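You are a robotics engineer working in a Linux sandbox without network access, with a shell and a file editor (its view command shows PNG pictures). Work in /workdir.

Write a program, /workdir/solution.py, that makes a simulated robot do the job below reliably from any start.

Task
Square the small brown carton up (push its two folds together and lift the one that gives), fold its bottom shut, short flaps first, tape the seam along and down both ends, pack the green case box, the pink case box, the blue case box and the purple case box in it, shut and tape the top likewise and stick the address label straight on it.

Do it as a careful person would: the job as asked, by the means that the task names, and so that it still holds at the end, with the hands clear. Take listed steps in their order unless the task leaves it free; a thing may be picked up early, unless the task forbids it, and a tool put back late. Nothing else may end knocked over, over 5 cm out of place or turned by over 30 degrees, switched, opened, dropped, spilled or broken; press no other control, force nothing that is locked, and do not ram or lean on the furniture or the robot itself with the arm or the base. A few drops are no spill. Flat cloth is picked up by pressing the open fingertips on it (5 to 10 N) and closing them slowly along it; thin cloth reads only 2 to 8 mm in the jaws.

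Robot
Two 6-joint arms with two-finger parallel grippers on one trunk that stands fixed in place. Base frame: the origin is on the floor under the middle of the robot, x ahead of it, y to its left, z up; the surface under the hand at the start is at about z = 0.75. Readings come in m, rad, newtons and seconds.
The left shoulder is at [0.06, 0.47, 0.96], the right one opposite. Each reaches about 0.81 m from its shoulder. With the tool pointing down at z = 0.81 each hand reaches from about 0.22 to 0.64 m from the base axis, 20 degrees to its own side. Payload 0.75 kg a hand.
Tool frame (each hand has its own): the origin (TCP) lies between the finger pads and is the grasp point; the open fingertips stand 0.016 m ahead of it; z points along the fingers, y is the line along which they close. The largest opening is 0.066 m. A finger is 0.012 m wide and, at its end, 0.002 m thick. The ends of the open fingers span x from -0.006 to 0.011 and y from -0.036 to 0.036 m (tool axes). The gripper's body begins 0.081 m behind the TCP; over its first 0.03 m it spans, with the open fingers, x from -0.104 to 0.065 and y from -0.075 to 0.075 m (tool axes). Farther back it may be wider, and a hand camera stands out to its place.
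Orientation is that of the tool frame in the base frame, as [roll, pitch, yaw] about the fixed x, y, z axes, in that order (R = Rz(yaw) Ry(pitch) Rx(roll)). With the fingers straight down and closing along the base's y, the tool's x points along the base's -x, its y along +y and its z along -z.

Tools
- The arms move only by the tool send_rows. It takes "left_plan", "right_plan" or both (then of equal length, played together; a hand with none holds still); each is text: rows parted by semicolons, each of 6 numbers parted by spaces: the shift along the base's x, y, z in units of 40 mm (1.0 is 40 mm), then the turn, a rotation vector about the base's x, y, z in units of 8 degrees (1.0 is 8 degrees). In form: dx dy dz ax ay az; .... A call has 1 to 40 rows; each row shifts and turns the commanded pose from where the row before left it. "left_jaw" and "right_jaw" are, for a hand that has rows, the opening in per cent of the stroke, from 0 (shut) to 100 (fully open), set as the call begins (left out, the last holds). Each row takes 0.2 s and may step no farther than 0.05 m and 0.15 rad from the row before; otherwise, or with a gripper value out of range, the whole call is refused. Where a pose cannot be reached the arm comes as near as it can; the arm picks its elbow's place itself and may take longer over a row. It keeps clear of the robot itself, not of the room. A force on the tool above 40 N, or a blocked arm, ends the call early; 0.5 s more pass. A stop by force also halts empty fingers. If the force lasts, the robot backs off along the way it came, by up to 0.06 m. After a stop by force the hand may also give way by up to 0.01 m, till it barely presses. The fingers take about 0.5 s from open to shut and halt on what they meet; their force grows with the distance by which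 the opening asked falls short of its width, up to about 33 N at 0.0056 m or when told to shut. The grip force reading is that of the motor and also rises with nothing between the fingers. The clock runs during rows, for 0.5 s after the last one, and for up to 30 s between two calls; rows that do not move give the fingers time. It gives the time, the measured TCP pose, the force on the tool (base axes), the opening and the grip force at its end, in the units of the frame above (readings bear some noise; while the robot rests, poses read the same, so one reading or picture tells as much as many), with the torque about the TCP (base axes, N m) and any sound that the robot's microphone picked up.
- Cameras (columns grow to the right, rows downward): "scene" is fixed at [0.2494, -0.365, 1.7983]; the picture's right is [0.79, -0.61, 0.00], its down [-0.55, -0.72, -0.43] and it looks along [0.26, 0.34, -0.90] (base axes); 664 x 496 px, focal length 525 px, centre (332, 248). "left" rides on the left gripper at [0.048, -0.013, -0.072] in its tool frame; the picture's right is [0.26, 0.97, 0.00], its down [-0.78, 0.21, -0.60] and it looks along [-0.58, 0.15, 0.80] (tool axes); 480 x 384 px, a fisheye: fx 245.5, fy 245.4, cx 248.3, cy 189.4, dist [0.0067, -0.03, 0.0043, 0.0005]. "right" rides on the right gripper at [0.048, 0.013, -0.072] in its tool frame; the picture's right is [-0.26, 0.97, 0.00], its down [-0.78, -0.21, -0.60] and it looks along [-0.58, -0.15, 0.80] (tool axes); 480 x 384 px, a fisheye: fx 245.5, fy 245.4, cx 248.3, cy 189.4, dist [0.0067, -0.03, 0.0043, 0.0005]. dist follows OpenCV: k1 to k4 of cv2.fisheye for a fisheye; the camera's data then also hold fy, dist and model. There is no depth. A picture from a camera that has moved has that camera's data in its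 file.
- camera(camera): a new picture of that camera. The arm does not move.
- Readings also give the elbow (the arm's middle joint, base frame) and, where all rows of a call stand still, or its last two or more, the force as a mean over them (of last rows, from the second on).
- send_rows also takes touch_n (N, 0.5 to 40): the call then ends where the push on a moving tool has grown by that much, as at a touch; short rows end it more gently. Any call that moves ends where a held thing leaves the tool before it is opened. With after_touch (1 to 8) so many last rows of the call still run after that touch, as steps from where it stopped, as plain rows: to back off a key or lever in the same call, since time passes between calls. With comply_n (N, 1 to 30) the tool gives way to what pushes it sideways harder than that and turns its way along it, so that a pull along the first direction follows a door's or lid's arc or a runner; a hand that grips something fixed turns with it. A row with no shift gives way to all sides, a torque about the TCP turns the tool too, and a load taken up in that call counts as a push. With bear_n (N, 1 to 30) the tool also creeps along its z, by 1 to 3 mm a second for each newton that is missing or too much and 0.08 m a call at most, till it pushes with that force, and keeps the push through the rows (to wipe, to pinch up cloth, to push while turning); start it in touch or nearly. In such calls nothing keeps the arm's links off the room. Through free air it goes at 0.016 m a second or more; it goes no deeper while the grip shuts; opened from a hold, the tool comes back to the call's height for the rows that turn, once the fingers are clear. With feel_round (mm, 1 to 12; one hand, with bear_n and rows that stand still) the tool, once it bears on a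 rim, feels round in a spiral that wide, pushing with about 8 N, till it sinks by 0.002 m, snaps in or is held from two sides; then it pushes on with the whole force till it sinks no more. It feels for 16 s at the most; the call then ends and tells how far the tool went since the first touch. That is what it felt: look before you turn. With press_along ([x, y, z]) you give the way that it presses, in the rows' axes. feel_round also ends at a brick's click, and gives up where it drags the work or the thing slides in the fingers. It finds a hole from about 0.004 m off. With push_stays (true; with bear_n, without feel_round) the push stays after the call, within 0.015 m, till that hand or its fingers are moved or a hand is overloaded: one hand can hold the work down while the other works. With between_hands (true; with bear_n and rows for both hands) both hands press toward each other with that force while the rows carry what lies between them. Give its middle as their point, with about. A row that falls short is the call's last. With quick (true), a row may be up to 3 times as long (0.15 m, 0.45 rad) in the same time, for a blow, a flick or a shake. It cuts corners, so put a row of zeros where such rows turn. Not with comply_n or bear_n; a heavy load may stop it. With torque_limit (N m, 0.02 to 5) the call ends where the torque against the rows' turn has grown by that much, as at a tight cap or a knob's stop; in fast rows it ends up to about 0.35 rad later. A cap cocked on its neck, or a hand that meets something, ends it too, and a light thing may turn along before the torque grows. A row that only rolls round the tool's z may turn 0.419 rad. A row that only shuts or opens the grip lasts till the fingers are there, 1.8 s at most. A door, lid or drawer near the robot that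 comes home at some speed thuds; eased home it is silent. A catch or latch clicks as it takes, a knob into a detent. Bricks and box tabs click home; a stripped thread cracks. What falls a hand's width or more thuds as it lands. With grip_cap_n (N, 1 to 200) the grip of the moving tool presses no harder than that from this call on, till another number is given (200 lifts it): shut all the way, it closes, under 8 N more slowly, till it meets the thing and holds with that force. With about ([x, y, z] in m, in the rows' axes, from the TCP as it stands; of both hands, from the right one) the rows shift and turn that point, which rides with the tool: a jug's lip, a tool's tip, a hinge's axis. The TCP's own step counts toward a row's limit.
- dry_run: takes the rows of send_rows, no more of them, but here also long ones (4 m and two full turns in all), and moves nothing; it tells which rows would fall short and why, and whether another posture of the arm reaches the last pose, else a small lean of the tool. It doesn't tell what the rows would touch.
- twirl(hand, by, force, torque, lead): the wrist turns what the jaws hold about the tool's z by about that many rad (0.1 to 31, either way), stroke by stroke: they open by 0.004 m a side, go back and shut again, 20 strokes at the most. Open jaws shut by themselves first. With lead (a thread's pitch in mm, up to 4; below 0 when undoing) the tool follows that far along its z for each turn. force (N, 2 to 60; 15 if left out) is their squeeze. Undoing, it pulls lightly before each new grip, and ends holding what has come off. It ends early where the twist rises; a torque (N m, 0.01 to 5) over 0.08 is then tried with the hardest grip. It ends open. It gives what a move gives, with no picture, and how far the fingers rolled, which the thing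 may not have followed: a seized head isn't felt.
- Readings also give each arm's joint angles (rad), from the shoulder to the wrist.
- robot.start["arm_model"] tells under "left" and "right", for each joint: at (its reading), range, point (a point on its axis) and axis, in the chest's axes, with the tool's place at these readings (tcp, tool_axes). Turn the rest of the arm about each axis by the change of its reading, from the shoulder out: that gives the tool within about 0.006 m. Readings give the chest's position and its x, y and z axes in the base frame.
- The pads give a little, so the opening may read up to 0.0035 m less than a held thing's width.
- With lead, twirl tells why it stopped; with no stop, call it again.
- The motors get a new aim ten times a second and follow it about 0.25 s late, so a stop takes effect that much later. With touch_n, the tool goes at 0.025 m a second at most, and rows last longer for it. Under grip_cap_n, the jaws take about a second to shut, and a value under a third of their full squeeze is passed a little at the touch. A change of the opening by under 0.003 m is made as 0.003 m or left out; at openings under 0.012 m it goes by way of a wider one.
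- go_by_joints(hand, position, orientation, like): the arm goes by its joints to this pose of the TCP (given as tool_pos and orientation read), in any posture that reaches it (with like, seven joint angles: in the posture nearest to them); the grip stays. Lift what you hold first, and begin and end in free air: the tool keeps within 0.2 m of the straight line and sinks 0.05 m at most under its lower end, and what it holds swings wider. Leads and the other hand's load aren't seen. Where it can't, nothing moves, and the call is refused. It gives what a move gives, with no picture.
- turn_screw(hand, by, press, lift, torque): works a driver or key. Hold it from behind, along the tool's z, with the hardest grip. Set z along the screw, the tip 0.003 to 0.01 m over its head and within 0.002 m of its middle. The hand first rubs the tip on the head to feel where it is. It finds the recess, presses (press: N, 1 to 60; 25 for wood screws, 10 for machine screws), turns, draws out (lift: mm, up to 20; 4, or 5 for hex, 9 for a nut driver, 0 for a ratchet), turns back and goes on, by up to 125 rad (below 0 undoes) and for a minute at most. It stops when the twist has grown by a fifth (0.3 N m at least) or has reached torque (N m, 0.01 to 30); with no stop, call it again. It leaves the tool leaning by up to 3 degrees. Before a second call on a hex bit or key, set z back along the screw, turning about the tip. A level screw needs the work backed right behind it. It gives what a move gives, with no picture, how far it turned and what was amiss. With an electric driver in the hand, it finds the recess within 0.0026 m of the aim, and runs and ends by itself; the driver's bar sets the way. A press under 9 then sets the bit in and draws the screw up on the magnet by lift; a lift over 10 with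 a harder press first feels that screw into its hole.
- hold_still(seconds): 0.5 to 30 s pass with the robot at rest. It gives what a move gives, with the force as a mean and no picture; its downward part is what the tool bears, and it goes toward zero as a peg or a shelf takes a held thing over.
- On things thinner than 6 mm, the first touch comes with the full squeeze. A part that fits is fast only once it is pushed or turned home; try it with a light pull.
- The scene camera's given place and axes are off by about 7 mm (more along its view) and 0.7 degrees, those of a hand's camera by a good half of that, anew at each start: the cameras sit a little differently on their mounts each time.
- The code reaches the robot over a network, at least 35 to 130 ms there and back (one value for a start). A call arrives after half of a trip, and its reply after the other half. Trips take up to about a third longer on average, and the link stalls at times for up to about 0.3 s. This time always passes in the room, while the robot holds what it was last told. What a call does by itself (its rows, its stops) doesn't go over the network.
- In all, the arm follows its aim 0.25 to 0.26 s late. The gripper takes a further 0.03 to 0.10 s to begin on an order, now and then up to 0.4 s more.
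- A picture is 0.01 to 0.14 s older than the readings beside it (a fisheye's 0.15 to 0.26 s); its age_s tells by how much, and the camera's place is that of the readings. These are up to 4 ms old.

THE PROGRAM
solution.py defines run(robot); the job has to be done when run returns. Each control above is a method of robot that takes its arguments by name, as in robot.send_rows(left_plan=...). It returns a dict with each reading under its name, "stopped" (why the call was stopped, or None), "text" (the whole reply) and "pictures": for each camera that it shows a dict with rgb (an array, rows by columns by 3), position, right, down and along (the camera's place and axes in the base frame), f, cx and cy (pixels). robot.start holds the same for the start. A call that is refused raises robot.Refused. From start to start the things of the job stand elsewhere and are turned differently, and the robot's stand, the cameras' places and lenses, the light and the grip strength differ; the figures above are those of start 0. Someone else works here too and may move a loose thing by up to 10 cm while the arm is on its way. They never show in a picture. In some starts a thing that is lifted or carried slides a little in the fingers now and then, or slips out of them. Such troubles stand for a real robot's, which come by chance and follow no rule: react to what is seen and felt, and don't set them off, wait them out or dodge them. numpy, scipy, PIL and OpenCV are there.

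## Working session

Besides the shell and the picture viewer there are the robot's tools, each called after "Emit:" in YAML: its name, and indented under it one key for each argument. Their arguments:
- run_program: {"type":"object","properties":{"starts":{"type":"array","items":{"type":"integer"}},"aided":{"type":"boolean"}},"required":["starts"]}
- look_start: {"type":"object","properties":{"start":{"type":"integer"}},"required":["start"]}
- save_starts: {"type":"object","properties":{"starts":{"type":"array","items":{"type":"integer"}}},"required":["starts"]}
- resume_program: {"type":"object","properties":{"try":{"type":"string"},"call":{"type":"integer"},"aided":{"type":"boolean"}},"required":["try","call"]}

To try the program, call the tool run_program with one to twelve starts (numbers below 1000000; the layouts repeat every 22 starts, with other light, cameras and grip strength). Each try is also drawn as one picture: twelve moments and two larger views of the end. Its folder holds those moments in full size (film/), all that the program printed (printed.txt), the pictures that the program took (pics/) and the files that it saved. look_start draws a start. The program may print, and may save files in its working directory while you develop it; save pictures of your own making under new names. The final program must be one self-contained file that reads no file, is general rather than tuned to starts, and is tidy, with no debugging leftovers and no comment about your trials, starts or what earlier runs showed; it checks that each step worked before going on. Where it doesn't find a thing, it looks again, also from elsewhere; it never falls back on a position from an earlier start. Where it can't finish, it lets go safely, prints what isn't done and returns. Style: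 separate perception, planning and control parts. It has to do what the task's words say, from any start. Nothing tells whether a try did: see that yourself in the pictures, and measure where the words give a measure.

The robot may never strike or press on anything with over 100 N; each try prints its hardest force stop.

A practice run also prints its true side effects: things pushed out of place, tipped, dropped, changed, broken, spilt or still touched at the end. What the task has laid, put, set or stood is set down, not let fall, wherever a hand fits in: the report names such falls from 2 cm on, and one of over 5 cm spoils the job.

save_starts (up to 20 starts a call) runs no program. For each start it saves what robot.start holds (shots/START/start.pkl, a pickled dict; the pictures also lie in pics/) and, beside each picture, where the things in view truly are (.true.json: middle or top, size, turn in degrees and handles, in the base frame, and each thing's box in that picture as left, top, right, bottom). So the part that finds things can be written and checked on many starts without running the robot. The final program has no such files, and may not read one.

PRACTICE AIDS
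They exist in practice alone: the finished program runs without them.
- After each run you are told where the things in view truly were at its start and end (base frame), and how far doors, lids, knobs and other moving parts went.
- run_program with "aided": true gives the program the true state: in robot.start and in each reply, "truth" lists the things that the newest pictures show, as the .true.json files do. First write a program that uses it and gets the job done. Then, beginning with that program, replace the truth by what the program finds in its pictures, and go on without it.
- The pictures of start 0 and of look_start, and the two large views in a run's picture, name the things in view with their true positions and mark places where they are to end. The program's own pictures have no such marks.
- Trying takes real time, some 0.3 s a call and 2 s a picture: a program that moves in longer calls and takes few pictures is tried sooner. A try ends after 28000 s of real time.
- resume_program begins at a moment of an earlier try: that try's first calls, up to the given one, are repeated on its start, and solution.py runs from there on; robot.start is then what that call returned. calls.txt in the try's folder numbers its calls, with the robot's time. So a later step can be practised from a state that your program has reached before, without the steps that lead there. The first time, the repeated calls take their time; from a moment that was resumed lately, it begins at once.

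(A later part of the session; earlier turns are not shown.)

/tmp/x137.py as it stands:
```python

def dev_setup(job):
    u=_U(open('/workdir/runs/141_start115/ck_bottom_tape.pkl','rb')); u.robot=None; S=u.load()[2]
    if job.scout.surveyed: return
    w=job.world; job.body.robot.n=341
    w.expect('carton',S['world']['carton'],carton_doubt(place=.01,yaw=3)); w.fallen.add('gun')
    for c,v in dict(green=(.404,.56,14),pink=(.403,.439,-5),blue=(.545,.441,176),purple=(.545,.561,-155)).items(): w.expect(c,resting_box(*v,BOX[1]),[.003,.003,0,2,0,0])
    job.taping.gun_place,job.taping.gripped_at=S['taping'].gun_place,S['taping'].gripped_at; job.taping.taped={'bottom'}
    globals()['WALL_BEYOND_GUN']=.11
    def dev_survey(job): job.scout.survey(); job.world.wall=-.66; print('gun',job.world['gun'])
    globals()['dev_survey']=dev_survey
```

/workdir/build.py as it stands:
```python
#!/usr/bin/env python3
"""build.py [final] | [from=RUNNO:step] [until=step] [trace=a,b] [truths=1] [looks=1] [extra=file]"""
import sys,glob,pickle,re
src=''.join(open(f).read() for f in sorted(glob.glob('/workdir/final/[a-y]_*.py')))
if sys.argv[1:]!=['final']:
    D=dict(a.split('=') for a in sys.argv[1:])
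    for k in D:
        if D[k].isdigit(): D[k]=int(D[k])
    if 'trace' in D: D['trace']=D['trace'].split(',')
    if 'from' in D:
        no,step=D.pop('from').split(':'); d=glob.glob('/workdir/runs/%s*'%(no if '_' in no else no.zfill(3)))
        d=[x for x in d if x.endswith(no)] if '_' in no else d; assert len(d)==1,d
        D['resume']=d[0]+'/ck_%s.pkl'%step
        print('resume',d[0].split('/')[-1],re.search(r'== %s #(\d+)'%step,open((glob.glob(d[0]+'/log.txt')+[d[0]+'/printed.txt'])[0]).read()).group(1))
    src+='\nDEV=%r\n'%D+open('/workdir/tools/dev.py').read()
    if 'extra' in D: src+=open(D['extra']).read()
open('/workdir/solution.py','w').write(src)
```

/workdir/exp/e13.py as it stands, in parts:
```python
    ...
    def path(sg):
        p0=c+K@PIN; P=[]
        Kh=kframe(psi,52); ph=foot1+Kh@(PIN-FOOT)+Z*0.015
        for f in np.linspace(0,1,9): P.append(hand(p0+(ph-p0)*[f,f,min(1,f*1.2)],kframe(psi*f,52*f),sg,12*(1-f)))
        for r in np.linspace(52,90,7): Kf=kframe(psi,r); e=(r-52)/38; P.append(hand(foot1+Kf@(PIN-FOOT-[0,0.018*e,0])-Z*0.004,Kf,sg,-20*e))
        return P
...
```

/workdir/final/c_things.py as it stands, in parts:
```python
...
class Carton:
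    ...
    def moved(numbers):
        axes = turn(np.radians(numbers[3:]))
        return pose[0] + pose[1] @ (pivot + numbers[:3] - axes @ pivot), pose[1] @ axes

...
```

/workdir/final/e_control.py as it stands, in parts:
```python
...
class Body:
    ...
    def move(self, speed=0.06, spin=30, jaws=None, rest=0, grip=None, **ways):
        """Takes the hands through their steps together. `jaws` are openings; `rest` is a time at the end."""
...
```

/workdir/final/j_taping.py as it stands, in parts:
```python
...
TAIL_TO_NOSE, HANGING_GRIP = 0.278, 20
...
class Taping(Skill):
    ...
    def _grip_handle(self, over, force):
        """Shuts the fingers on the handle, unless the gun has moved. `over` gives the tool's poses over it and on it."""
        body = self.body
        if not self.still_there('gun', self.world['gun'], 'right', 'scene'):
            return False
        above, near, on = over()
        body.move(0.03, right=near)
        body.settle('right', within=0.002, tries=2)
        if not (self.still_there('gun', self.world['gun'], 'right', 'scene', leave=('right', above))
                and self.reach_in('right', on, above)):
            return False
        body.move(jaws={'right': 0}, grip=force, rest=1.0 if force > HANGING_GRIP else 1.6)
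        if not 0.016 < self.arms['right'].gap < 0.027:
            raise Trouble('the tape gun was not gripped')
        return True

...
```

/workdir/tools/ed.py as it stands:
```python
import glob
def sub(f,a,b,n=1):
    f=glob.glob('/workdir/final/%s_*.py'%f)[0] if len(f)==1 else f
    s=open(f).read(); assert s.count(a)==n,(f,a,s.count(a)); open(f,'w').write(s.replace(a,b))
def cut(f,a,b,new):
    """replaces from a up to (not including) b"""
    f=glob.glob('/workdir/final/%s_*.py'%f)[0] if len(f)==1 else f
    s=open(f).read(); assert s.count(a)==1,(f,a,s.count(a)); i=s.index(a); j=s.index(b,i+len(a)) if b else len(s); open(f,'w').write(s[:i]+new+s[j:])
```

View /workdir/view/a.png

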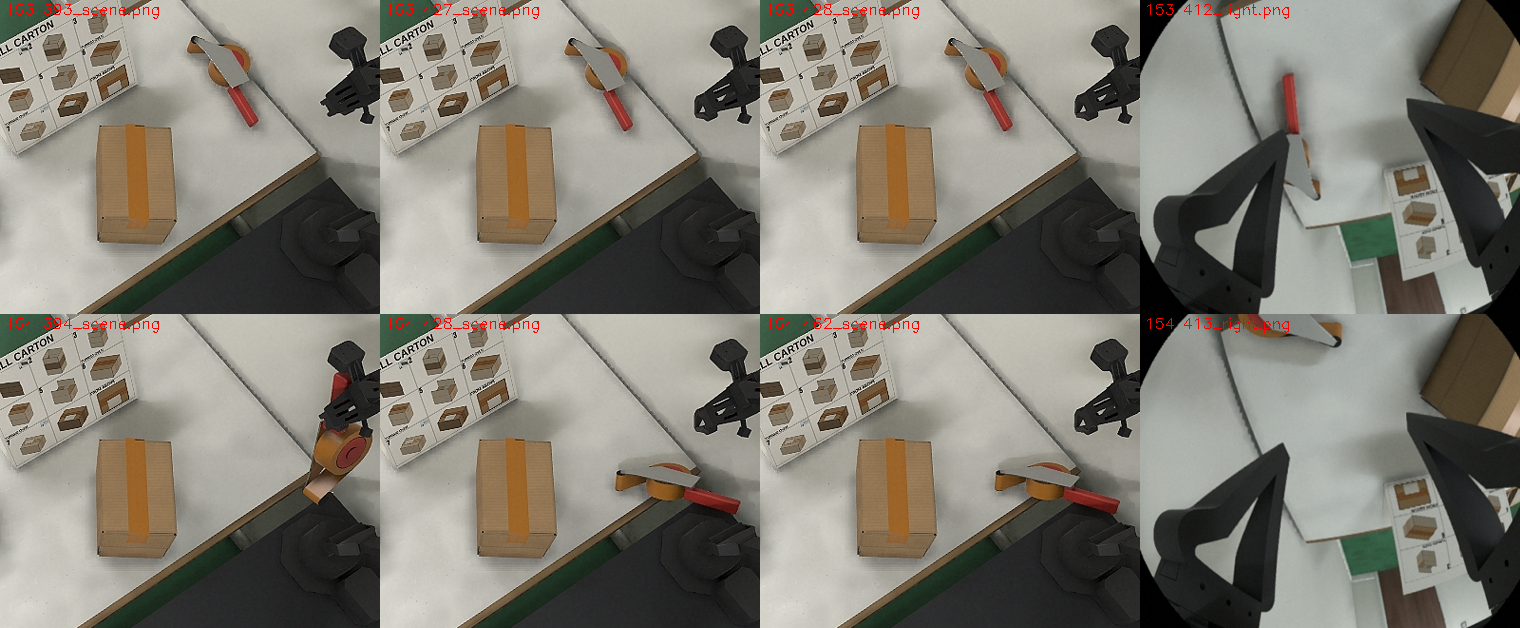

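```bash
cd /workdir && python3 - <<'E'
import sys
sys.path.insert(0,'tools')
from ed import *
sub('j',"Shuts the fingers on the handle, unless the gun has moved. `over` gives the tool's poses over it and on it.","Shuts the fingers on the handle, unless the gun has moved. `over` makes the poses that lead down to it.")
sub('j',"body.move(jaws={'right': 0}, grip=force, rest=1.0 if force > HANGING_GRIP else 1.6)","body.move(jaws={'right': 0}, grip=force, rest=1.6)")
E
awk 'length>120 {print FILENAME": "$0}' final/*.py; sed -n '/^def tail_grip/,/def _check_gun/p' final/j_taping.py; sed -n '/def put_gun/,/def _measure/p' final/j_taping.py; python3 tools/mock2.py 0-21 2>&1 | tail
```

```text
def tail_grip(gun, flip, slope=0):
    """The tool's pose at the end of the gun's handle, when that is raised by `slope` with the nose on the table."""
    place, axes = rigid_pose(gun)
    nose = place + axes @ [ROLLER, GUN_HANDLE[1], 0] - Z * (GUN_HEIGHT - TABLE)
    tail = rz(gun[3]) @ ry(slope) @ [-TAIL_TO_NOSE, 0, GUN_HEIGHT - TABLE]
    return nose + tail, frame(rz(gun[3]) @ ry(-0.4 * slope) @ -Z, flip * axes[:, 1])


class Taping(Skill):
    """Works the tape gun with the right hand."""

    def __init__(self, body, scout):
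        super().__init__(body, scout)
        self.gun_place = self.gripped_at = None
        self.line = self.steer = 0.0
        self.loose, self.regrips = False, 0
        self.taped, self.sealed, self.rejected = set(), set(), collections.Counter()

    def _gun_at(self, along, height, slope, aside=0.0):
        """The tool's pose with the roller so far from the middle of the top, and the handle raised by `slope`."""
        carton = self.carton
        forward = -carton.along * cos(slope) - Z * sin(slope)
        axes = np.column_stack([forward, np.cross(carton.near, forward), carton.near])
        return self.holding('right', (carton.at(along, aside, TOP + height), axes))

    def _ready(self):
        return self._gun_at(-END - 0.07, 0.03, 68)

    def _at_gun(self, tilt, skew):
        """The tool's poses over the lying gun's handle and on it."""
        place, axes = compose(rigid_pose(self.world['gun']), gun_grip(tilt))
        return [(place + Z * height, rz(skew) @ axes) for height in (0.055, 0.025, 0)]

    def _in_place(self):
        off = self.world['gun'] - self.gun_place
        return norm(off[:2]) < 0.03 and np.abs(wrap(off[3:])).max() < 18

    @staticmethod
    def _raised(q):
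        """The arm swung up from the shoulder: near the gun's place the wrist is too straight for a plain lift."""
        return q - np.radians([0, 19, 0, 0, 0, 0])

    def _grip_handle(self, over, force):
        """Shuts the fingers on the handle, unless the gun has moved. `over` makes the poses that lead down to it."""
        body = self.body
        if not self.still_there('gun', self.world['gun'], 'right', 'scene'):
            return False
        above, near, on = over()
        body.move(0.03, right=near)
        body.settle('right', within=0.002, tries=2)
        if not (self.still_there('gun', self.world['gun'], 'right', 'scene', leave=('right', above))
                and self.reach_in('right', on, above)):
            return False
        body.move(jaws={'right': 0}, grip=force, rest=1.6)
        if not 0.016 < self.arms['right'].gap < 0.027:
            raise Trouble('the tape gun was not gripped')
        return True

    def _let_go(self):
        """Opens the fingers about the laid gun, and makes sure that it lies in its place."""
        body, arm = self.body, self.arms['right']
        body.move(jaws={'right': 0.05}, rest=0.8)
        body.move(right=shifted(arm.wanted, Z * 0.025))
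        body.move(right=(arm.goal + self._raised(arm.goal)) / 2)
        self.scout.park('right')
        self.world.fallen.add('gun')
        self.scout.locate('gun', 2 * LYING_DOUBT)
        if self._in_place():
            self.world.fallen.discard('gun')

    def _lay_right(self):
        """Lifts a dropped gun by its tail until it hangs, turns it, and lays it down at its place, nose first."""
        def laid(swing):
            home = self.gun_place
            return home + np.r_[(rz(home[3]) - rz(home[3] + swing)) @ GUN_ROLL, swing, 0, 0]

        def way(flip, swing, more):
            on, end = tail_grip(self.world['gun'], flip), tail_grip(laid(swing), flip)
            hanging = rigid_pose(self.gun_place)[0] + [-0.15, 0.04, TAIL_TO_NOSE + 0.025]
            angle = wrap(heading(end[1][:, 1]) - heading(on[1][:, 1])) + more
            down = [shifted(tail_grip(laid(swing), flip, slope), Z * slope * 3e-4) for slope in range(90, -1, -10)]
            return [*[shifted(on, Z * height) for height in (0.055, 0.025, 0, 0.1)],
                    *[(hanging, rz(angle * share) @ on[1]) for share in np.linspace(0, 1, 5)], *down]

        options = [(abs(swing) / 30 + abs(more) / 360, flip, swing, more)
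                   for flip in (1, -1) for swing in (0, -15, 15, -30, 30) for more in (0, 360, -360)]
        chosen = self.body.approach('right', way, options, 0.05, without=['gun'])
        if self._grip_handle(lambda: way(*chosen)[:3], HANGING_GRIP):
            self.body.move(0.05, right=way(*chosen)[3:], rest=0.4)
            self.world.expect('gun', laid(chosen[1]), LYING_DOUBT)
            self._let_go()

    def fetch_gun(self):
        """Takes the gun up. If it has been dropped so that this cannot be done, it is first laid right."""
        if 'gun' not in self.world:
            self.scout.search('gun')
        try:
            if not self.world['gun'][5]:
                return self._take_gun()
        except NoRoom:
            if 'gun' not in self.world.fallen:
                raise
        return self._lay_right()

    def _take_gun(self):
        """Unless the gun has been dropped there, the place where it lies is the one to go back to."""
        body, arm = self.body, self.arms['right']
        skews = (0, -3, 3, -6, 6) + (-12, 12) * ('gun' in self.world.fallen)
        options = [(abs(tilt - 41) / 10 + abs(skew) / 6, tilt, skew) for tilt in (33, 37, 41, 43) for skew in skews]
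        grip = body.approach('right', self._at_gun, options, 0.05, -0.005, without=['gun'])
        if not self._grip_handle(lambda: self._at_gun(*grip), 200):
            return
        if 'gun' not in self.world.fallen:
            self.gun_place, self.gripped_at = self.world['gun'], arm.goal
        arm.load = Load('gun', inverse(gun_grip(SETTLED_TILT)), GUN, GUN_BALLS, GUN_WEIGHT,
                        self._raised(self.gripped_at))
        self.world.forget('gun')
        self.scout.lying.discard('gun')
        body.move(0.04, right=self._raised(arm.goal), rest=2)
        self._check_gun()

    def _check_gun(self):
    def put_gun(self):
        """Lays the gun down where it was taken from."""
        body, arm = self.body, self.arms['right']
        self.scout.park('right')
        self.check_load('right')
        fingers = inverse(arm.load.pose)[0]
        down = shifted(fk('right', self.gripped_at),
                       rigid_pose(self.gun_place)[1] @ (fingers - gun_grip(SETTLED_TILT)[0]))
        body.move(0.04, right=nearest('right', shifted(down, Z * 0.022), self.gripped_at))
        body.settle('right', within=0.003, tries=1)
        for height in (0.015, 0.008, 0.001):
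            if arm.lag[2] < 0.005:
                body.move(0.03, right=shifted(down, Z * height))
        down = shifted(arm.wanted, Z * max(0, arm.lag[2] - 0.003))
        arm.load, self.loose = None, False
        self.scout.lying.add('gun')
        self.world.expect('gun', self.gun_place, LYING_DOUBT)
        body.move(0.02, right=down, rest=0.4)
        self._let_go()

    def _measure(self, hand):
121 84 126 119 126 126 126 84 118 92 118 120 120 120 126 85 85 84 92 135 130 128  1 (29s)  pack:1937 l reach 14.1; take:2766 l feeder -1.8; take:2770 l feeder -19.8
17 (24s)  pick:1807 r reach 13.7
```

```bash
cd /workdir && ./build.py final && cp solution.py /tmp/final_155.py && md5sum solution.py && awk 'length>120' solution.py | wc -l && grep -c DEV solution.py
```

```text
2c0d9c2bafe11912ab3ec696cd961a47  solution.py
0
0
```

Emit:
run_program:
  starts: [146,147,148,149,150,151,152,153,154,155,156,157]

```text
start 146: the program ran to its end; ended at 1615 s after 805 calls; force stops 0; side effects: none; picture: runs/155_start146/film.png
truly, at the start (base frame, m): small brown carton middle [0.397, -0.079, 0.752], turned -85.0 degrees; green case box middle [0.372, 0.122, 0.769], turned -8.0 degrees; small brown carton inside top [0.353, -0.083, 0.838], turned -85.0 degrees; pink case box middle [0.373, 0.234, 0.769], turned -117.0 degrees; blue case box middle [0.524, 0.132, 0.769], turned -166.0 degrees; purple case box middle [0.609, -0.181, 0.769], turned 92.0 degrees; address label middle [0.673, 0.134, 0.825], turned -110.0 degrees; small brown carton left bottom flap middle [0.305, -0.052, 0.759], turned to 0.0 degrees (shut 90.0, open 0.0); small brown carton front bottom flap middle [0.304, -0.088, 0.752], turned to 0.0 degrees (shut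 90.0, open 0.0); small brown carton left wall middle [0.394, -0.044, 0.759], turned to 2.0 degrees (shut 90.0, open 0.0); small brown carton back bottom flap middle [0.319, -0.257, 0.762], turned to 0.0 degrees (shut 90.0, open 0.0); small brown carton left top flap middle [0.484, -0.036, 0.759], turned to 0.0 degrees (shut 90.0, open 0.0); small brown carton back wall middle [0.412, -0.249, 0.762], turned to 178.0 degrees (shut 90.0, open 0.0); small brown carton front top flap middle [0.491, -0.071, 0.752], turned to 0.0 degrees (shut 90.0, open 0.0); small brown carton back top flap middle [0.506, -0.24, 0.762], turned to 0.0 degrees (shut 90.0, open 0.0); label feeder middle [0.697, 0.125, 0.787], turned -110.0 degrees
truly, at the end (base frame, m): small brown carton middle [0.479, -0.084, 0.802], turned -36.0 degrees; address label middle [0.407, -0.188, 0.855], turned -125.0 degrees
truly, parts that move: small brown carton left bottom flap turns from 90 (shut) to 0 (open) degrees: 0 at the start, 0 to 136.1 on the way, 89.7 at the end; small brown carton front bottom flap turns from 90 (shut) to 0 (open) degrees: 0 at the start, 0 to 90.3 on the way, 90 at the end; small brown carton left wall turns from 90 (shut) to 0 (open) degrees: 2 at the start, 2 to 135 on the way, 87.8 at the end; small brown carton back bottom flap turns from 90 (shut) to 0 (open) degrees: 0 at the start, -5.7 to 90.3 on the way, 90 at the end; small brown carton left top flap turns from 90 (shut) to 0 (open) degrees: 0 at the start, 0 to 127.7 on the way, 90 at the end; small brown carton back wall turns from 90 (shut) to 0 (open) degrees: 178 at the start, 45 to 178 on the way, 92.2 at the end; small brown carton front top flap turns from 90 (shut) to 0 (open) degrees: 0 at the start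, -0.9 to 90.3 on the way, 90.2 at the end; small brown carton back top flap turns from 90 (shut) to 0 (open) degrees: 0 at the start, -0.8 to 90.3 on the way, 90.3 at the end
Trouble at "clear green": stopped in row 6 (left hand): the held thing left the tool; the commanded pose is now the measured one
The job is done.

start 147: the program ran to its end; ended at 1655 s after 844 calls; force stops 0; side effects: none; picture: runs/155_start147/film.png
truly, at the start (base frame, m): small brown carton middle [0.411, -0.038, 0.752], turned -85.0 degrees; green case box middle [0.324, 0.158, 0.769], turned -41.0 degrees; small brown carton inside top [0.367, -0.042, 0.838], turned -85.0 degrees; pink case box middle [0.325, 0.305, 0.769], turned 165.0 degrees; blue case box middle [0.479, 0.199, 0.769], turned -59.0 degrees; purple case box middle [0.632, -0.219, 0.769], turned -74.0 degrees; address label middle [0.647, 0.123, 0.825], turned -58.0 degrees; small brown carton left bottom flap middle [0.318, -0.011, 0.759], turned to 0.0 degrees (shut 90.0, open 0.0); small brown carton front bottom flap middle [0.318, -0.046, 0.752], turned to 0.0 degrees (shut 90.0, open 0.0); small brown carton left wall middle [0.408, -0.003, 0.759], turned to 2.0 degrees (shut 90.0, open 0.0); small brown carton left top flap middle [0.498, 0.005, 0.759], turned to 0.0 degrees (shut 90.0, open 0.0); small brown carton back bottom flap middle [0.332, -0.215, 0.762], turned to 0.0 degrees (shut 90.0, open 0.0); small brown carton back wall middle [0.426, -0.207, 0.762], turned to 178.0 degrees (shut 90.0, open 0.0); small brown carton front top flap middle [0.505, -0.03, 0.752], turned to 0.0 degrees (shut 90.0, open 0.0); label feeder middle [0.669, 0.137, 0.787], turned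 -58.0 degrees; small brown carton back top flap middle [0.519, -0.199, 0.762], turned to 0.0 degrees (shut 90.0, open 0.0)
truly, at the end (base frame, m): small brown carton middle [0.482, -0.086, 0.802], turned -36.0 degrees; address label middle [0.404, -0.191, 0.855], turned -127.0 degrees; red tape gun middle [0.448, -0.446, 0.779], turned 9.0 degrees
truly, parts that move: small brown carton left bottom flap turns from 90 (shut) to 0 (open) degrees: 0 at the start, 0 to 137.3 on the way, 89.7 at the end; small brown carton front bottom flap turns from 90 (shut) to 0 (open) degrees: 0 at the start, 0 to 90.3 on the way, 90 at the end; small brown carton left wall turns from 90 (shut) to 0 (open) degrees: 2 at the start, 2 to 135 on the way, 87.8 at the end; small brown carton left top flap turns from 90 (shut) to 0 (open) degrees: 0 at the start, 0 to 123.6 on the way, 90 at the end; small brown carton back bottom flap turns from 90 (shut) to 0 (open) degrees: 0 at the start, -3.7 to 90.3 on the way, 90 at the end; small brown carton back wall turns from 90 (shut) to 0 (open) degrees: 178 at the start, 45 to 178 on the way, 92.2 at the end; small brown carton front top flap turns from 90 (shut) to 0 (open) degrees: 0 at the start, -0.1 to 90.3 on the way, 90.2 at the end; small brown carton back top flap turns from 90 (shut) to 0 (open) degrees: 0 at the start, 0 to 90.3 on the way, 90.2 at the end
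Trouble at "square": the carton has not come out as it should
The job is done.

start 148: the program ran to its end; ended at 1723 s after 884 calls; force stops 1, the hardest at 40 N; side effects: none; picture: runs/155_start148/film.png
truly, at the start (base frame, m): green case box middle [0.39, 0.063, 0.769], turned 2.0 degrees; small brown carton inside top [0.415, -0.173, 0.838], turned -90.0 degrees; pink case box middle [0.453, 0.234, 0.769], turned -22.0 degrees; blue case box middle [0.534, 0.054, 0.769], turned -83.0 degrees; purple case box middle [0.717, -0.238, 0.769], turned 101.0 degrees; address label middle [0.625, 0.11, 0.825], turned -90.0 degrees; small brown carton left bottom flap middle [0.369, -0.138, 0.759], turned to 0.0 degrees (shut 90.0, open 0.0); small brown carton front bottom flap middle [0.365, -0.173, 0.752], turned to 0.0 degrees (shut 90.0, open 0.0); small brown carton left wall middle [0.459, -0.138, 0.759], turned to 2.0 degrees (shut 90.0, open 0.0); small brown carton back bottom flap middle [0.366, -0.343, 0.762], turned to 0.0 degrees (shut 90.0, open 0.0); small brown carton back wall middle [0.46, -0.343, 0.762], turned to 178.0 degrees (shut 90.0, open 0.0); small brown carton left top flap middle [0.549, -0.138, 0.759], turned to 0.0 degrees (shut 90.0, open 0.0); small brown carton front top flap middle [0.553, -0.173, 0.752], turned to 0.0 degrees (shut 90.0, open 0.0); small brown carton back top flap middle [0.553, -0.343, 0.762], turned to 0.0 degrees (shut 90.0, open 0.0)
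truly, at the end (base frame, m): small brown carton middle [0.479, -0.088, 0.802], turned -35.0 degrees; address label middle [0.407, -0.194, 0.855], turned -126.0 degrees
truly, parts that move: small brown carton left bottom flap turns from 90 (shut) to 0 (open) degrees: 0 at the start, 0 to 135.4 on the way, 89.7 at the end; small brown carton front bottom flap turns from 90 (shut) to 0 (open) degrees: 0 at the start, 0 to 90.3 on the way, 90 at the end; small brown carton left wall turns from 90 (shut) to 0 (open) degrees: 2 at the start, 2 to 135 on the way, 87.8 at the end; small brown carton back bottom flap turns from 90 (shut) to 0 (open) degrees: 0 at the start, -5.8 to 90.3 on the way, 90 at the end; small brown carton back wall turns from 90 (shut) to 0 (open) degrees: 178 at the start, 45 to 178 on the way, 92.2 at the end; small brown carton left top flap turns from 90 (shut) to 0 (open) degrees: 0 at the start, 0 to 125 on the way, 90 at the end; small brown carton front top flap turns from 90 (shut) to 0 (open) degrees: 0 at the start, -3.1 to 90.3 on the way, 90.2 at the end; small brown carton back top flap turns from 90 (shut) to 0 (open) degrees: 0 at the start, -2.8 to 90.3 on the way, 90.3 at the end
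Trouble at "clear pink": stopped in row 6 (left hand): the held thing left the tool; the commanded pose is now the measured one
Trouble at "clear green": stopped in row 5 (left hand): the held thing left the tool; the commanded pose is now the measured one
Trouble at "bottom fork": stopped in row 6 (left hand): the force on the tool passed its limit at 40 N (the readings are from after the stop); the commanded pose is now the measured one
The job is done.

start 149: the program ran to its end; ended at 1658 s after 848 calls; force stops 1, the hardest at 40 N; side effects: none; picture: runs/155_start149/film.png
truly, at the start (base frame, m): green case box middle [0.477, 0.099, 0.769], turned 101.0 degrees; small brown carton inside top [0.38, -0.095, 0.838], turned -95.0 degrees; pink case box middle [0.351, 0.094, 0.769], turned -13.0 degrees; blue case box middle [0.623, -0.092, 0.769], turned 108.0 degrees; purple case box middle [0.674, -0.346, 0.769], turned 163.0 degrees; address label middle [0.595, 0.199, 0.825], turned -118.0 degrees; small brown carton back bottom flap middle [0.316, -0.26, 0.762], turned to 0.0 degrees (shut 90.0, open 0.0); small brown carton back wall middle [0.41, -0.269, 0.762], turned to 178.0 degrees (shut 90.0, open 0.0); small brown carton front bottom flap middle [0.331, -0.091, 0.752], turned to 0.0 degrees (shut 90.0, open 0.0); small brown carton left bottom flap middle [0.338, -0.056, 0.759], turned to 0.0 degrees (shut 90.0, open 0.0); small brown carton left wall middle [0.427, -0.064, 0.759], turned to 2.0 degrees (shut 90.0, open 0.0); small brown carton back top flap middle [0.503, -0.277, 0.762], turned to 0.0 degrees (shut 90.0, open 0.0); small brown carton front top flap middle [0.518, -0.107, 0.752], turned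 to 0.0 degrees (shut 90.0, open 0.0); small brown carton left top flap middle [0.517, -0.072, 0.759], turned to 0.0 degrees (shut 90.0, open 0.0); label feeder middle [0.618, 0.187, 0.787], turned -118.0 degrees; red tape gun middle [0.499, -0.503, 0.779], turned 5.0 degrees
truly, at the end (base frame, m): small brown carton middle [0.476, -0.089, 0.802], turned -36.0 degrees; address label middle [0.404, -0.193, 0.855], turned -127.0 degrees
truly, parts that move: small brown carton back bottom flap turns from 90 (shut) to 0 (open) degrees: 0 at the start, -5.3 to 90.3 on the way, 90 at the end; small brown carton back wall turns from 90 (shut) to 0 (open) degrees: 178 at the start, 45 to 178 on the way, 92.2 at the end; small brown carton front bottom flap turns from 90 (shut) to 0 (open) degrees: 0 at the start, 0 to 90.3 on the way, 90 at the end; small brown carton left bottom flap turns from 90 (shut) to 0 (open) degrees: 0 at the start, 0 to 138 on the way, 89.7 at the end; small brown carton left wall turns from 90 (shut) to 0 (open) degrees: 2 at the start, 2 to 135 on the way, 87.8 at the end; small brown carton back top flap turns from 90 (shut) to 0 (open) degrees: 0 at the start, 0 to 90.3 on the way, 90.2 at the end; small brown carton front top flap turns from 90 (shut) to 0 (open) degrees: 0 at the start, -0.5 to 90.3 on the way, 90.2 at the end; small brown carton left top flap turns from 90 (shut) to 0 (open) degrees: 0 at the start, 0 to 126.5 on the way, 90 at the end
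Trouble at "top long": stopped in row 15 (left hand): the force on the tool passed its limit at 40 N (the readings are from after the stop); the commanded pose is now the measured one
The job is done.

start 150: the program ran to its end; ended at 1567 s after 787 calls; force stops 0; side effects: none; picture: runs/155_start150/film.png
truly, at the start (base frame, m): small brown carton middle [0.413, -0.051, 0.752], turned -89.0 degrees; green case box middle [0.315, 0.153, 0.769], turned -59.0 degrees; small brown carton inside top [0.369, -0.052, 0.838], turned -89.0 degrees; pink case box middle [0.319, 0.289, 0.769], turned 113.0 degrees; blue case box middle [0.426, 0.177, 0.769], turned 79.0 degrees; purple case box middle [0.669, -0.143, 0.769], turned -80.0 degrees; address label middle [0.655, 0.132, 0.825], turned -63.0 degrees; small brown carton front bottom flap middle [0.319, -0.052, 0.752], turned to 0.0 degrees (shut 90.0, open 0.0); small brown carton left bottom flap middle [0.323, -0.017, 0.759], turned to 0.0 degrees (shut 90.0, open 0.0); small brown carton back bottom flap middle [0.322, -0.222, 0.762], turned to 0.0 degrees (shut 90.0, open 0.0); small brown carton left wall middle [0.413, -0.016, 0.759], turned to 2.0 degrees (shut 90.0, open 0.0); small brown carton back wall middle [0.416, -0.221, 0.762], turned to 178.0 degrees (shut 90.0, open 0.0); small brown carton left top flap middle [0.503, -0.015, 0.759], turned to 0.0 degrees (shut 90.0, open 0.0); small brown carton front top flap middle [0.507, -0.05, 0.752], turned to 0.0 degrees (shut 90.0, open 0.0); small brown carton back top flap middle [0.509, -0.22, 0.762], turned to 0.0 degrees (shut 90.0, open 0.0); label feeder middle [0.678, 0.144, 0.787], turned -63.0 degrees
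truly, at the end (base frame, m): small brown carton middle [0.481, -0.086, 0.802], turned -37.0 degrees; address label middle [0.404, -0.192, 0.855], turned -127.0 degrees; red tape gun middle [0.443, -0.448, 0.779], turned 9.0 degrees
truly, parts that move: small brown carton front bottom flap turns from 90 (shut) to 0 (open) degrees: 0 at the start, 0 to 90.3 on the way, 90 at the end; small brown carton left bottom flap turns from 90 (shut) to 0 (open) degrees: 0 at the start, 0 to 136.1 on the way, 89.7 at the end; small brown carton back bottom flap turns from 90 (shut) to 0 (open) degrees: 0 at the start, -3.7 to 90.3 on the way, 90 at the end; small brown carton left wall turns from 90 (shut) to 0 (open) degrees: 2 at the start, 2 to 135 on the way, 87.8 at the end; small brown carton back wall turns from 90 (shut) to 0 (open) degrees: 178 at the start, 45 to 178 on the way, 92.2 at the end; small brown carton left top flap turns from 90 (shut) to 0 (open) degrees: 0 at the start, 0 to 125.8 on the way, 89.9 at the end; small brown carton front top flap turns from 90 (shut) to 0 (open) degrees: 0 at the start, -1.5 to 90.3 on the way, 90.2 at the end; small brown carton back top flap turns from 90 (shut) to 0 (open) degrees: 0 at the start, 0 to 90.3 on the way, 90.2 at the end
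The job is done.

start 151: the program ran to its end; ended at 2928 s after 1534 calls; force stops 11, the hardest at 47 N; side effects: none; picture: runs/155_start151/film.png
truly, at the start (base frame, m): green case box middle [0.637, -0.144, 0.769], turned -103.0 degrees; small brown carton inside top [0.385, -0.235, 0.838], turned -90.0 degrees; pink case box middle [0.326, 0.017, 0.769], turned -121.0 degrees; blue case box middle [0.474, 0.044, 0.769], turned -118.0 degrees; purple case box middle [0.651, -0.359, 0.769], turned -3.0 degrees; address label middle [0.575, 0.01, 0.825], turned -90.0 degrees; small brown carton back wall middle [0.43, -0.405, 0.762], turned to 178.0 degrees (shut 90.0, open 0.0); small brown carton back top flap middle [0.524, -0.405, 0.762], turned to 0.0 degrees (shut 90.0, open 0.0); small brown carton back bottom flap middle [0.336, -0.405, 0.762], turned to 0.0 degrees (shut 90.0, open 0.0); small brown carton front top flap middle [0.524, -0.235, 0.752], turned to 0.0 degrees (shut 90.0, open 0.0); small brown carton left wall middle [0.43, -0.2, 0.759], turned to 2.0 degrees (shut 90.0, open 0.0); small brown carton front bottom flap middle [0.336, -0.235, 0.752], turned to 0.0 degrees (shut 90.0, open 0.0); small brown carton left top flap middle [0.52, -0.2, 0.759], turned to 0.0 degrees (shut 90.0, open 0.0); red tape gun middle [0.449, -0.653, 0.779], turned 5.0 degrees; small brown carton left bottom flap middle [0.34, -0.2, 0.759], turned to 0.0 degrees (shut 90.0, open 0.0); leaflet middle [0.819, -0.37, 0.883], turned -90.0 degrees
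truly, at the end (base frame, m): small brown carton middle [0.483, -0.092, 0.802], turned -37.0 degrees; address label middle [0.404, -0.196, 0.855], turned -128.0 degrees
truly, parts that move: small brown carton back wall turns from 90 (shut) to 0 (open) degrees: 178 at the start, 45 to 178 on the way, 92.2 at the end; small brown carton back top flap turns from 90 (shut) to 0 (open) degrees: 0 at the start, -16.7 to 90.3 on the way, 90.2 at the end; small brown carton back bottom flap turns from 90 (shut) to 0 (open) degrees: 0 at the start, -4.3 to 90.3 on the way, 90 at the end; small brown carton front top flap turns from 90 (shut) to 0 (open) degrees: 0 at the start, -0.3 to 90.3 on the way, 90.2 at the end; small brown carton left wall turns from 90 (shut) to 0 (open) degrees: 2 at the start, 2 to 135 on the way, 87.8 at the end; small brown carton front bottom flap turns from 90 (shut) to 0 (open) degrees: 0 at the start, 0 to 90.3 on the way, 90 at the end; small brown carton left top flap turns from 90 (shut) to 0 (open) degrees: 0 at the start, -1.2 to 127 on the way, 89.9 at the end; small brown carton left bottom flap turns from 90 (shut) to 0 (open) degrees: 0 at the start, 0 to 138 on the way, 89.7 at the end
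Trouble at "flat": stopped in row 15 (right hand): the force on the tool passed its limit at 40 N (the readings are from after the stop); the commanded pose is now the measured one
Trouble at "flat": stopped in row 5 (right hand): the force on the tool passed its limit at 40 N (the readings are from after the stop); the commanded pose is now the measured one
Trouble at "flat": stopped in row 5 (right hand): the force on the tool passed its limit at 40 N (the readings are from after the stop); the commanded pose is now the measured one
Trouble at "blue": the left hand has no room for the next move
Trouble at "top short": stopped in row 14 (right hand): the force on the tool passed its limit at 44 N (the readings are from after the stop); the commanded pose is now the measured one
Trouble at "top short": stopped in row 14 (right hand): the force on the tool passed its limit at 43 N (the readings are from after the stop); the commanded pose is now the measured one
Trouble at "top short": stopped in row 14 (right hand): the force on the tool passed its limit at 45 N (the readings are from after the stop); the commanded pose is now the measured one
Trouble at "top short": stopped in row 13 (right hand): the force on the tool passed its limit at 46 N (the readings are from after the stop); the commanded pose is now the measured one
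Trouble at "top short": stopped in row 13 (right hand): the force on the tool passed its limit at 45 N (the readings are from after the stop); the commanded pose is now the measured one
Trouble at "top short": stopped in row 13 (right hand): the force on the tool passed its limit at 46 N (the readings are from after the stop); the commanded pose is now the measured one
Trouble at "top short": stopped in row 13 (right hand): the force on the tool passed its limit at 47 N (the readings are from after the stop); the commanded pose is now the measured one
Trouble at "top short": stopped in row 13 (right hand): the force on the tool passed its limit at 47 N (the readings are from after the stop); the commanded pose is now the measured one
Trouble at "top fork": the carton is not where it was
The job is done.

start 152: the program ran to its end; ended at 1636 s after 833 calls; force stops 0; side effects: none; picture: runs/155_start152/film.png
truly, at the start (base frame, m): small brown carton middle [0.427, -0.187, 0.752], turned -83.0 degrees; green case box middle [0.603, -0.073, 0.769], turned -84.0 degrees; small brown carton inside top [0.382, -0.193, 0.838], turned -83.0 degrees; pink case box middle [0.295, 0.065, 0.769], turned 91.0 degrees; blue case box middle [0.377, 0.007, 0.769], turned 85.0 degrees; purple case box middle [0.615, -0.221, 0.769], turned -99.0 degrees; address label middle [0.566, 0.077, 0.825], turned -62.0 degrees; small brown carton back wall middle [0.446, -0.356, 0.762], turned to 178.0 degrees (shut 90.0, open 0.0); small brown carton back bottom flap middle [0.353, -0.367, 0.762], turned to 0.0 degrees (shut 90.0, open 0.0); small brown carton back top flap middle [0.54, -0.345, 0.762], turned to 0.0 degrees (shut 90.0, open 0.0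); small brown carton left wall middle [0.423, -0.152, 0.759], turned to 2.0 degrees (shut 90.0, open 0.0); small brown carton front bottom flap middle [0.333, -0.198, 0.752], turned to 0.0 degrees (shut 90.0, open 0.0); small brown carton front top flap middle [0.52, -0.176, 0.752], turned to 0.0 degrees (shut 90.0, open 0.0); small brown carton left bottom flap middle [0.333, -0.163, 0.759], turned to 0.0 degrees (shut 90.0, open 0.0); small brown carton left top flap middle [0.512, -0.142, 0.759], turned to 0.0 degrees (shut 90.0, open 0.0); label feeder middle [0.589, 0.09, 0.787], turned -62.0 degrees
truly, at the end (base frame, m): small brown carton middle [0.483, -0.082, 0.802], turned -36.0 degrees; address label middle [0.374, -0.163, 0.855], turned -125.0 degrees; red tape gun middle [0.393, -0.598, 0.779], turned 5.0 degrees
truly, parts that move: small brown carton back wall turns from 90 (shut) to 0 (open) degrees: 178 at the start, 45 to 178 on the way, 92.1 at the end; small brown carton back bottom flap turns from 90 (shut) to 0 (open) degrees: 0 at the start, -3.8 to 90.3 on the way, 90 at the end; small brown carton back top flap turns from 90 (shut) to 0 (open) degrees: 0 at the start, -2.4 to 90.3 on the way, 90.2 at the end; small brown carton left wall turns from 90 (shut) to 0 (open) degrees: 2 at the start, 2 to 135 on the way, 87.9 at the end; small brown carton front bottom flap turns from 90 (shut) to 0 (open) degrees: 0 at the start, 0 to 90.3 on the way, 90 at the end; small brown carton front top flap turns from 90 (shut) to 0 (open) degrees: 0 at the start, -0.7 to 90.3 on the way, 90.2 at the end; small brown carton left bottom flap turns from 90 (shut) to 0 (open) degrees: 0 at the start, 0 to 137 on the way, 89.7 at the end; small brown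 carton left top flap turns from 90 (shut) to 0 (open) degrees: 0 at the start, 0 to 124.2 on the way, 90 at the end
The job is done.

start 153: the program ran to its end; ended at 1666 s after 836 calls; force stops 0; side effects: none; picture: runs/155_start153/film.png
truly, at the start (base frame, m): green case box middle [0.419, 0.154, 0.769], turned -12.0 degrees; small brown carton inside top [0.394, -0.045, 0.838], turned -92.0 degrees; pink case box middle [0.45, 0.256, 0.769], turned 90.0 degrees; blue case box middle [0.645, 0.072, 0.769], turned 144.0 degrees; purple case box middle [0.649, -0.115, 0.769], turned -88.0 degrees; address label middle [0.624, 0.215, 0.825], turned -100.0 degrees; small brown carton left bottom flap middle [0.35, -0.009, 0.759], turned to 0.0 degrees (shut 90.0, open 0.0); small brown carton front bottom flap middle [0.345, -0.044, 0.752], turned to 0.0 degrees (shut 90.0, open 0.0); small brown carton back bottom flap middle [0.34, -0.214, 0.762], turned to 0.0 degrees (shut 90.0, open 0.0); small brown carton left wall middle [0.44, -0.011, 0.759], turned to 2.0 degrees (shut 90.0, open 0.0); small brown carton back wall middle [0.434, -0.216, 0.762], turned to 178.0 degrees (shut 90.0, open 0.0); small brown carton left top flap middle [0.53, -0.014, 0.759], turned to 0.0 degrees (shut 90.0, open 0.0); small brown carton front top flap middle [0.532, -0.049, 0.752], turned to 0.0 degrees (shut 90.0, open 0.0); small brown carton back top flap middle [0.528, -0.219, 0.762], turned to 0.0 degrees (shut 90.0, open 0.0)
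truly, at the end (base frame, m): small brown carton middle [0.486, -0.089, 0.802], turned -36.0 degrees; address label middle [0.411, -0.195, 0.855], turned -127.0 degrees; red tape gun middle [0.454, -0.444, 0.779], turned 8.0 degrees
truly, parts that move: small brown carton left bottom flap turns from 90 (shut) to 0 (open) degrees: 0 at the start, 0 to 137.3 on the way, 89.7 at the end; small brown carton front bottom flap turns from 90 (shut) to 0 (open) degrees: 0 at the start, 0 to 90.3 on the way, 90 at the end; small brown carton back bottom flap turns from 90 (shut) to 0 (open) degrees: 0 at the start, -6.3 to 90.3 on the way, 90 at the end; small brown carton left wall turns from 90 (shut) to 0 (open) degrees: 2 at the start, 2 to 135 on the way, 87.8 at the end; small brown carton back wall turns from 90 (shut) to 0 (open) degrees: 178 at the start, 45 to 178 on the way, 92.2 at the end; small brown carton left top flap turns from 90 (shut) to 0 (open) degrees: 0 at the start, 0 to 122.9 on the way, 90 at the end; small brown carton front top flap turns from 90 (shut) to 0 (open) degrees: 0 at the start, -1.3 to 90.3 on the way, 90.2 at the end; small brown carton back top flap turns from 90 (shut) to 0 (open) degrees: 0 at the start, 0 to 90.3 on the way, 90.3 at the end
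Trouble at "square": the carton has not come out as it should
The job is done.

start 154: the program ran to its end; ended at 1539 s after 795 calls; force stops 0; side effects: none; picture: runs/155_start154/film.png
truly, at the start (base frame, m): small brown carton middle [0.498, -0.056, 0.752], turned -92.0 degrees; green case box middle [0.535, 0.256, 0.769], turned -120.0 degrees; small brown carton inside top [0.453, -0.054, 0.838], turned -92.0 degrees; pink case box middle [0.374, 0.186, 0.769], turned 5.0 degrees; blue case box middle [0.501, 0.141, 0.769], turned 14.0 degrees; purple case box middle [0.69, -0.155, 0.769], turned 26.0 degrees; address label middle [0.655, 0.1, 0.825], turned -76.0 degrees; small brown carton left bottom flap middle [0.41, -0.017, 0.759], turned to 0.0 degrees (shut 90.0, open 0.0); small brown carton front bottom flap middle [0.404, -0.052, 0.752], turned to 0.0 degrees (shut 90.0, open 0.0); small brown carton back bottom flap middle [0.397, -0.222, 0.762], turned to 0.0 degrees (shut 90.0, open 0.0); small brown carton left wall middle [0.5, -0.021, 0.759], turned to 2.0 degrees (shut 90.0, open 0.0); small brown carton back wall middle [0.491, -0.225, 0.762], turned to 178.0 degrees (shut 90.0, open 0.0); label feeder middle [0.68, 0.106, 0.787], turned -76.0 degrees; small brown carton left top flap middle [0.589, -0.024, 0.759], turned to 0.0 degrees (shut 90.0, open 0.0); small brown carton front top flap middle [0.592, -0.06, 0.752], turned to 0.0 degrees (shut 90.0, open 0.0); small brown carton back top flap middle [0.585, -0.229, 0.762], turned to 0.0 degrees (shut 90.0, open 0.0)
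truly, at the end (base frame, m): small brown carton middle [0.481, -0.078, 0.802], turned -35.0 degrees; address label middle [0.411, -0.183, 0.855], turned -125.0 degrees
truly, parts that move: small brown carton left bottom flap turns from 90 (shut) to 0 (open) degrees: 0 at the start, 0 to 136.4 on the way, 89.7 at the end; small brown carton front bottom flap turns from 90 (shut) to 0 (open) degrees: 0 at the start, 0 to 90.3 on the way, 90 at the end; small brown carton back bottom flap turns from 90 (shut) to 0 (open) degrees: 0 at the start, -4.8 to 90.3 on the way, 90 at the end; small brown carton left wall turns from 90 (shut) to 0 (open) degrees: 2 at the start, 2 to 135 on the way, 87.8 at the end; small brown carton back wall turns from 90 (shut) to 0 (open) degrees: 178 at the start, 45 to 178 on the way, 92.2 at the end; small brown carton left top flap turns from 90 (shut) to 0 (open) degrees: 0 at the start, 0 to 127.9 on the way, 90 at the end; small brown carton front top flap turns from 90 (shut) to 0 (open) degrees: 0 at the start, -0.8 to 90.3 on the way, 90.2 at the end; small brown carton back top flap turns from 90 (shut) to 0 (open) degrees: 0 at the start, 0 to 90.3 on the way, 90.2 at the end
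The job is done.

start 155: the program ran to its end; ended at 1553 s after 779 calls; force stops 0; side effects: none; picture: runs/155_start155/film.png
truly, at the start (base frame, m): small brown carton middle [0.48, -0.085, 0.752], turned -90.0 degrees; green case box middle [0.346, 0.102, 0.769], turned -41.0 degrees; small brown carton inside top [0.435, -0.085, 0.838], turned -90.0 degrees; pink case box middle [0.376, 0.24, 0.769], turned 170.0 degrees; blue case box middle [0.487, 0.139, 0.769], turned 90.0 degrees; purple case box middle [0.692, -0.273, 0.769], turned -83.0 degrees; address label middle [0.625, 0.16, 0.825], turned -90.0 degrees; small brown carton front bottom flap middle [0.386, -0.085, 0.752], turned to 0.0 degrees (shut 90.0, open 0.0); small brown carton left bottom flap middle [0.39, -0.05, 0.759], turned to 0.0 degrees (shut 90.0, open 0.0); small brown carton back bottom flap middle [0.386, -0.255, 0.762], turned to 0.0 degrees (shut 90.0, open 0.0); small brown carton left wall middle [0.48, -0.05, 0.759], turned to 2.0 degrees (shut 90.0, open 0.0); small brown carton back wall middle [0.48, -0.255, 0.762], turned to 178.0 degrees (shut 90.0, open 0.0); small brown carton left top flap middle [0.57, -0.05, 0.759], turned to 0.0 degrees (shut 90.0, open 0.0); small brown carton front top flap middle [0.574, -0.085, 0.752], turned to 0.0 degrees (shut 90.0, open 0.0); small brown carton back top flap middle [0.574, -0.255, 0.762], turned to 0.0 degrees (shut 90.0, open 0.0); label feeder middle [0.651, 0.16, 0.787], turned -90.0 degrees
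truly, at the end (base frame, m): small brown carton middle [0.477, -0.08, 0.802], turned -36.0 degrees; address label middle [0.403, -0.188, 0.855], turned -126.0 degrees
truly, parts that move: small brown carton front bottom flap turns from 90 (shut) to 0 (open) degrees: 0 at the start, 0 to 90.3 on the way, 90 at the end; small brown carton left bottom flap turns from 90 (shut) to 0 (open) degrees: 0 at the start, 0 to 137 on the way, 89.7 at the end; small brown carton back bottom flap turns from 90 (shut) to 0 (open) degrees: 0 at the start, -4.5 to 90.3 on the way, 90 at the end; small brown carton left wall turns from 90 (shut) to 0 (open) degrees: 2 at the start, 2 to 135 on the way, 87.8 at the end; small brown carton back wall turns from 90 (shut) to 0 (open) degrees: 178 at the start, 45 to 178 on the way, 92.2 at the end; small brown carton left top flap turns from 90 (shut) to 0 (open) degrees: 0 at the start, 0 to 124.2 on the way, 90 at the end; small brown carton front top flap turns from 90 (shut) to 0 (open) degrees: 0 at the start, -0.2 to 90.3 on the way, 90.2 at the end; small brown carton back top flap turns from 90 (shut) to 0 (open) degrees: 0 at the start, -0.3 to 90.3 on the way, 90.3 at the end
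The job is done.

start 156: the program ran to its end; ended at 1532 s after 787 calls; force stops 0; side effects: none; picture: runs/155_start156/film.png
truly, at the start (base frame, m): small brown carton middle [0.47, -0.055, 0.752], turned -107.0 degrees; green case box middle [0.392, 0.154, 0.769], turned 98.0 degrees; small brown carton inside top [0.427, -0.042, 0.838], turned -107.0 degrees; pink case box middle [0.309, 0.292, 0.769], turned 46.0 degrees; blue case box middle [0.506, 0.171, 0.769], turned 63.0 degrees; purple case box middle [0.628, -0.281, 0.769], turned 67.0 degrees; address label middle [0.65, 0.155, 0.825], turned -60.0 degrees; small brown carton back bottom flap middle [0.331, -0.191, 0.762], turned to 0.0 degrees (shut 90.0, open 0.0); small brown carton back wall middle [0.421, -0.218, 0.762], turned to 178.0 degrees (shut 90.0, open 0.0); small brown carton front bottom flap middle [0.38, -0.028, 0.752], turned to 0.0 degrees (shut 90.0, open 0.0); small brown carton left bottom flap middle [0.394, 0.004, 0.759], turned to 0.0 degrees (shut 90.0, open 0.0); small brown carton left wall middle [0.48, -0.022, 0.759], turned to 2.0 degrees (shut 90.0, open 0.0); small brown carton back top flap middle [0.511, -0.245, 0.762], turned to 0.0 degrees (shut 90.0, open 0.0); label feeder middle [0.673, 0.168, 0.787], turned -60.0 degrees; small brown carton front top flap middle [0.56, -0.082, 0.752], turned to 0.0 degrees (shut 90.0, open 0.0); small brown carton left top flap middle [0.566, -0.048, 0.759], turned to 0.0 degrees (shut 90.0, open 0.0)
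truly, at the end (base frame, m): small brown carton middle [0.482, -0.085, 0.802], turned -36.0 degrees; address label middle [0.405, -0.19, 0.855], turned -126.0 degrees; red tape gun middle [0.441, -0.441, 0.779], turned 4.0 degrees; small brown carton back top flap middle [0.412, -0.195, 0.853], turned to 90.2 degrees (shut 90.0, open 0.0)
truly, parts that move: small brown carton back bottom flap turns from 90 (shut) to 0 (open) degrees: 0 at the start, -4.9 to 90.3 on the way, 90 at the end; small brown carton back wall turns from 90 (shut) to 0 (open) degrees: 178 at the start, 45 to 178 on the way, 92.2 at the end; small brown carton front bottom flap turns from 90 (shut) to 0 (open) degrees: 0 at the start, 0 to 90.3 on the way, 90 at the end; small brown carton left bottom flap turns from 90 (shut) to 0 (open) degrees: 0 at the start, 0 to 137.1 on the way, 89.7 at the end; small brown carton left wall turns from 90 (shut) to 0 (open) degrees: 2 at the start, 2 to 135 on the way, 87.8 at the end; small brown carton back top flap turns from 90 (shut) to 0 (open) degrees: 0 at the start, -0.1 to 90.3 on the way, 90.2 at the end; small brown carton front top flap turns from 90 (shut) to 0 (open) degrees: 0 at the start, -0.8 to 90.3 on the way, 90.2 at the end; small brown carton left top flap turns from 90 (shut) to 0 (open) degrees: 0 at the start, 0 to 125.6 on the way, 90 at the end
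The job is done.

start 157: the program ran to its end; ended at 1557 s after 799 calls; force stops 0; side effects: none; picture: runs/155_start157/film.png
truly, at the start (base frame, m): green case box middle [0.385, 0.203, 0.769], turned 4.0 degrees; small brown carton inside top [0.392, -0.066, 0.838], turned -93.0 degrees; pink case box middle [0.504, 0.169, 0.769], turned -90.0 degrees; blue case box middle [0.62, 0.096, 0.769], turned 49.0 degrees; purple case box middle [0.657, -0.25, 0.769], turned 134.0 degrees; address label middle [0.652, 0.243, 0.825], turned -73.0 degrees; small brown carton front bottom flap middle [0.343, -0.064, 0.752], turned to 0.0 degrees (shut 90.0, open 0.0); small brown carton left bottom flap middle [0.349, -0.029, 0.759], turned to 0.0 degrees (shut 90.0, open 0.0); small brown carton back bottom flap middle [0.334, -0.234, 0.762], turned to 0.0 degrees (shut 90.0, open 0.0); small brown carton left wall middle [0.439, -0.034, 0.759], turned to 2.0 degrees (shut 90.0, open 0.0); small brown carton back wall middle [0.428, -0.238, 0.762], turned to 178.0 degrees (shut 90.0, open 0.0); small brown carton left top flap middle [0.529, -0.038, 0.759], turned to 0.0 degrees (shut 90.0, open 0.0); small brown carton front top flap middle [0.531, -0.074, 0.752], turned to 0.0 degrees (shut 90.0, open 0.0); small brown carton back top flap middle [0.522, -0.243, 0.762], turned to 0.0 degrees (shut 90.0, open 0.0); label feeder middle [0.677, 0.251, 0.787], turned -73.0 degrees
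truly, at the end (base frame, m): small brown carton middle [0.481, -0.088, 0.802], turned -37.0 degrees; address label middle [0.405, -0.193, 0.855], turned -127.0 degrees
truly, parts that move: small brown carton front bottom flap turns from 90 (shut) to 0 (open) degrees: 0 at the start, 0 to 90.3 on the way, 90 at the end; small brown carton left bottom flap turns from 90 (shut) to 0 (open) degrees: 0 at the start, 0 to 137.1 on the way, 89.7 at the end; small brown carton back bottom flap turns from 90 (shut) to 0 (open) degrees: 0 at the start, -5.6 to 90.3 on the way, 90 at the end; small brown carton left wall turns from 90 (shut) to 0 (open) degrees: 2 at the start, 2 to 135 on the way, 87.8 at the end; small brown carton back wall turns from 90 (shut) to 0 (open) degrees: 178 at the start, 45 to 178 on the way, 92.2 at the end; small brown carton left top flap turns from 90 (shut) to 0 (open) degrees: 0 at the start, 0 to 127.9 on the way, 90 at the end; small brown carton front top flap turns from 90 (shut) to 0 (open) degrees: 0 at the start, -0.4 to 90.3 on the way, 90.2 at the end; small brown carton back top flap turns from 90 (shut) to 0 (open) degrees: 0 at the start, 0 to 90.3 on the way, 90.3 at the end
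The job is done.
```

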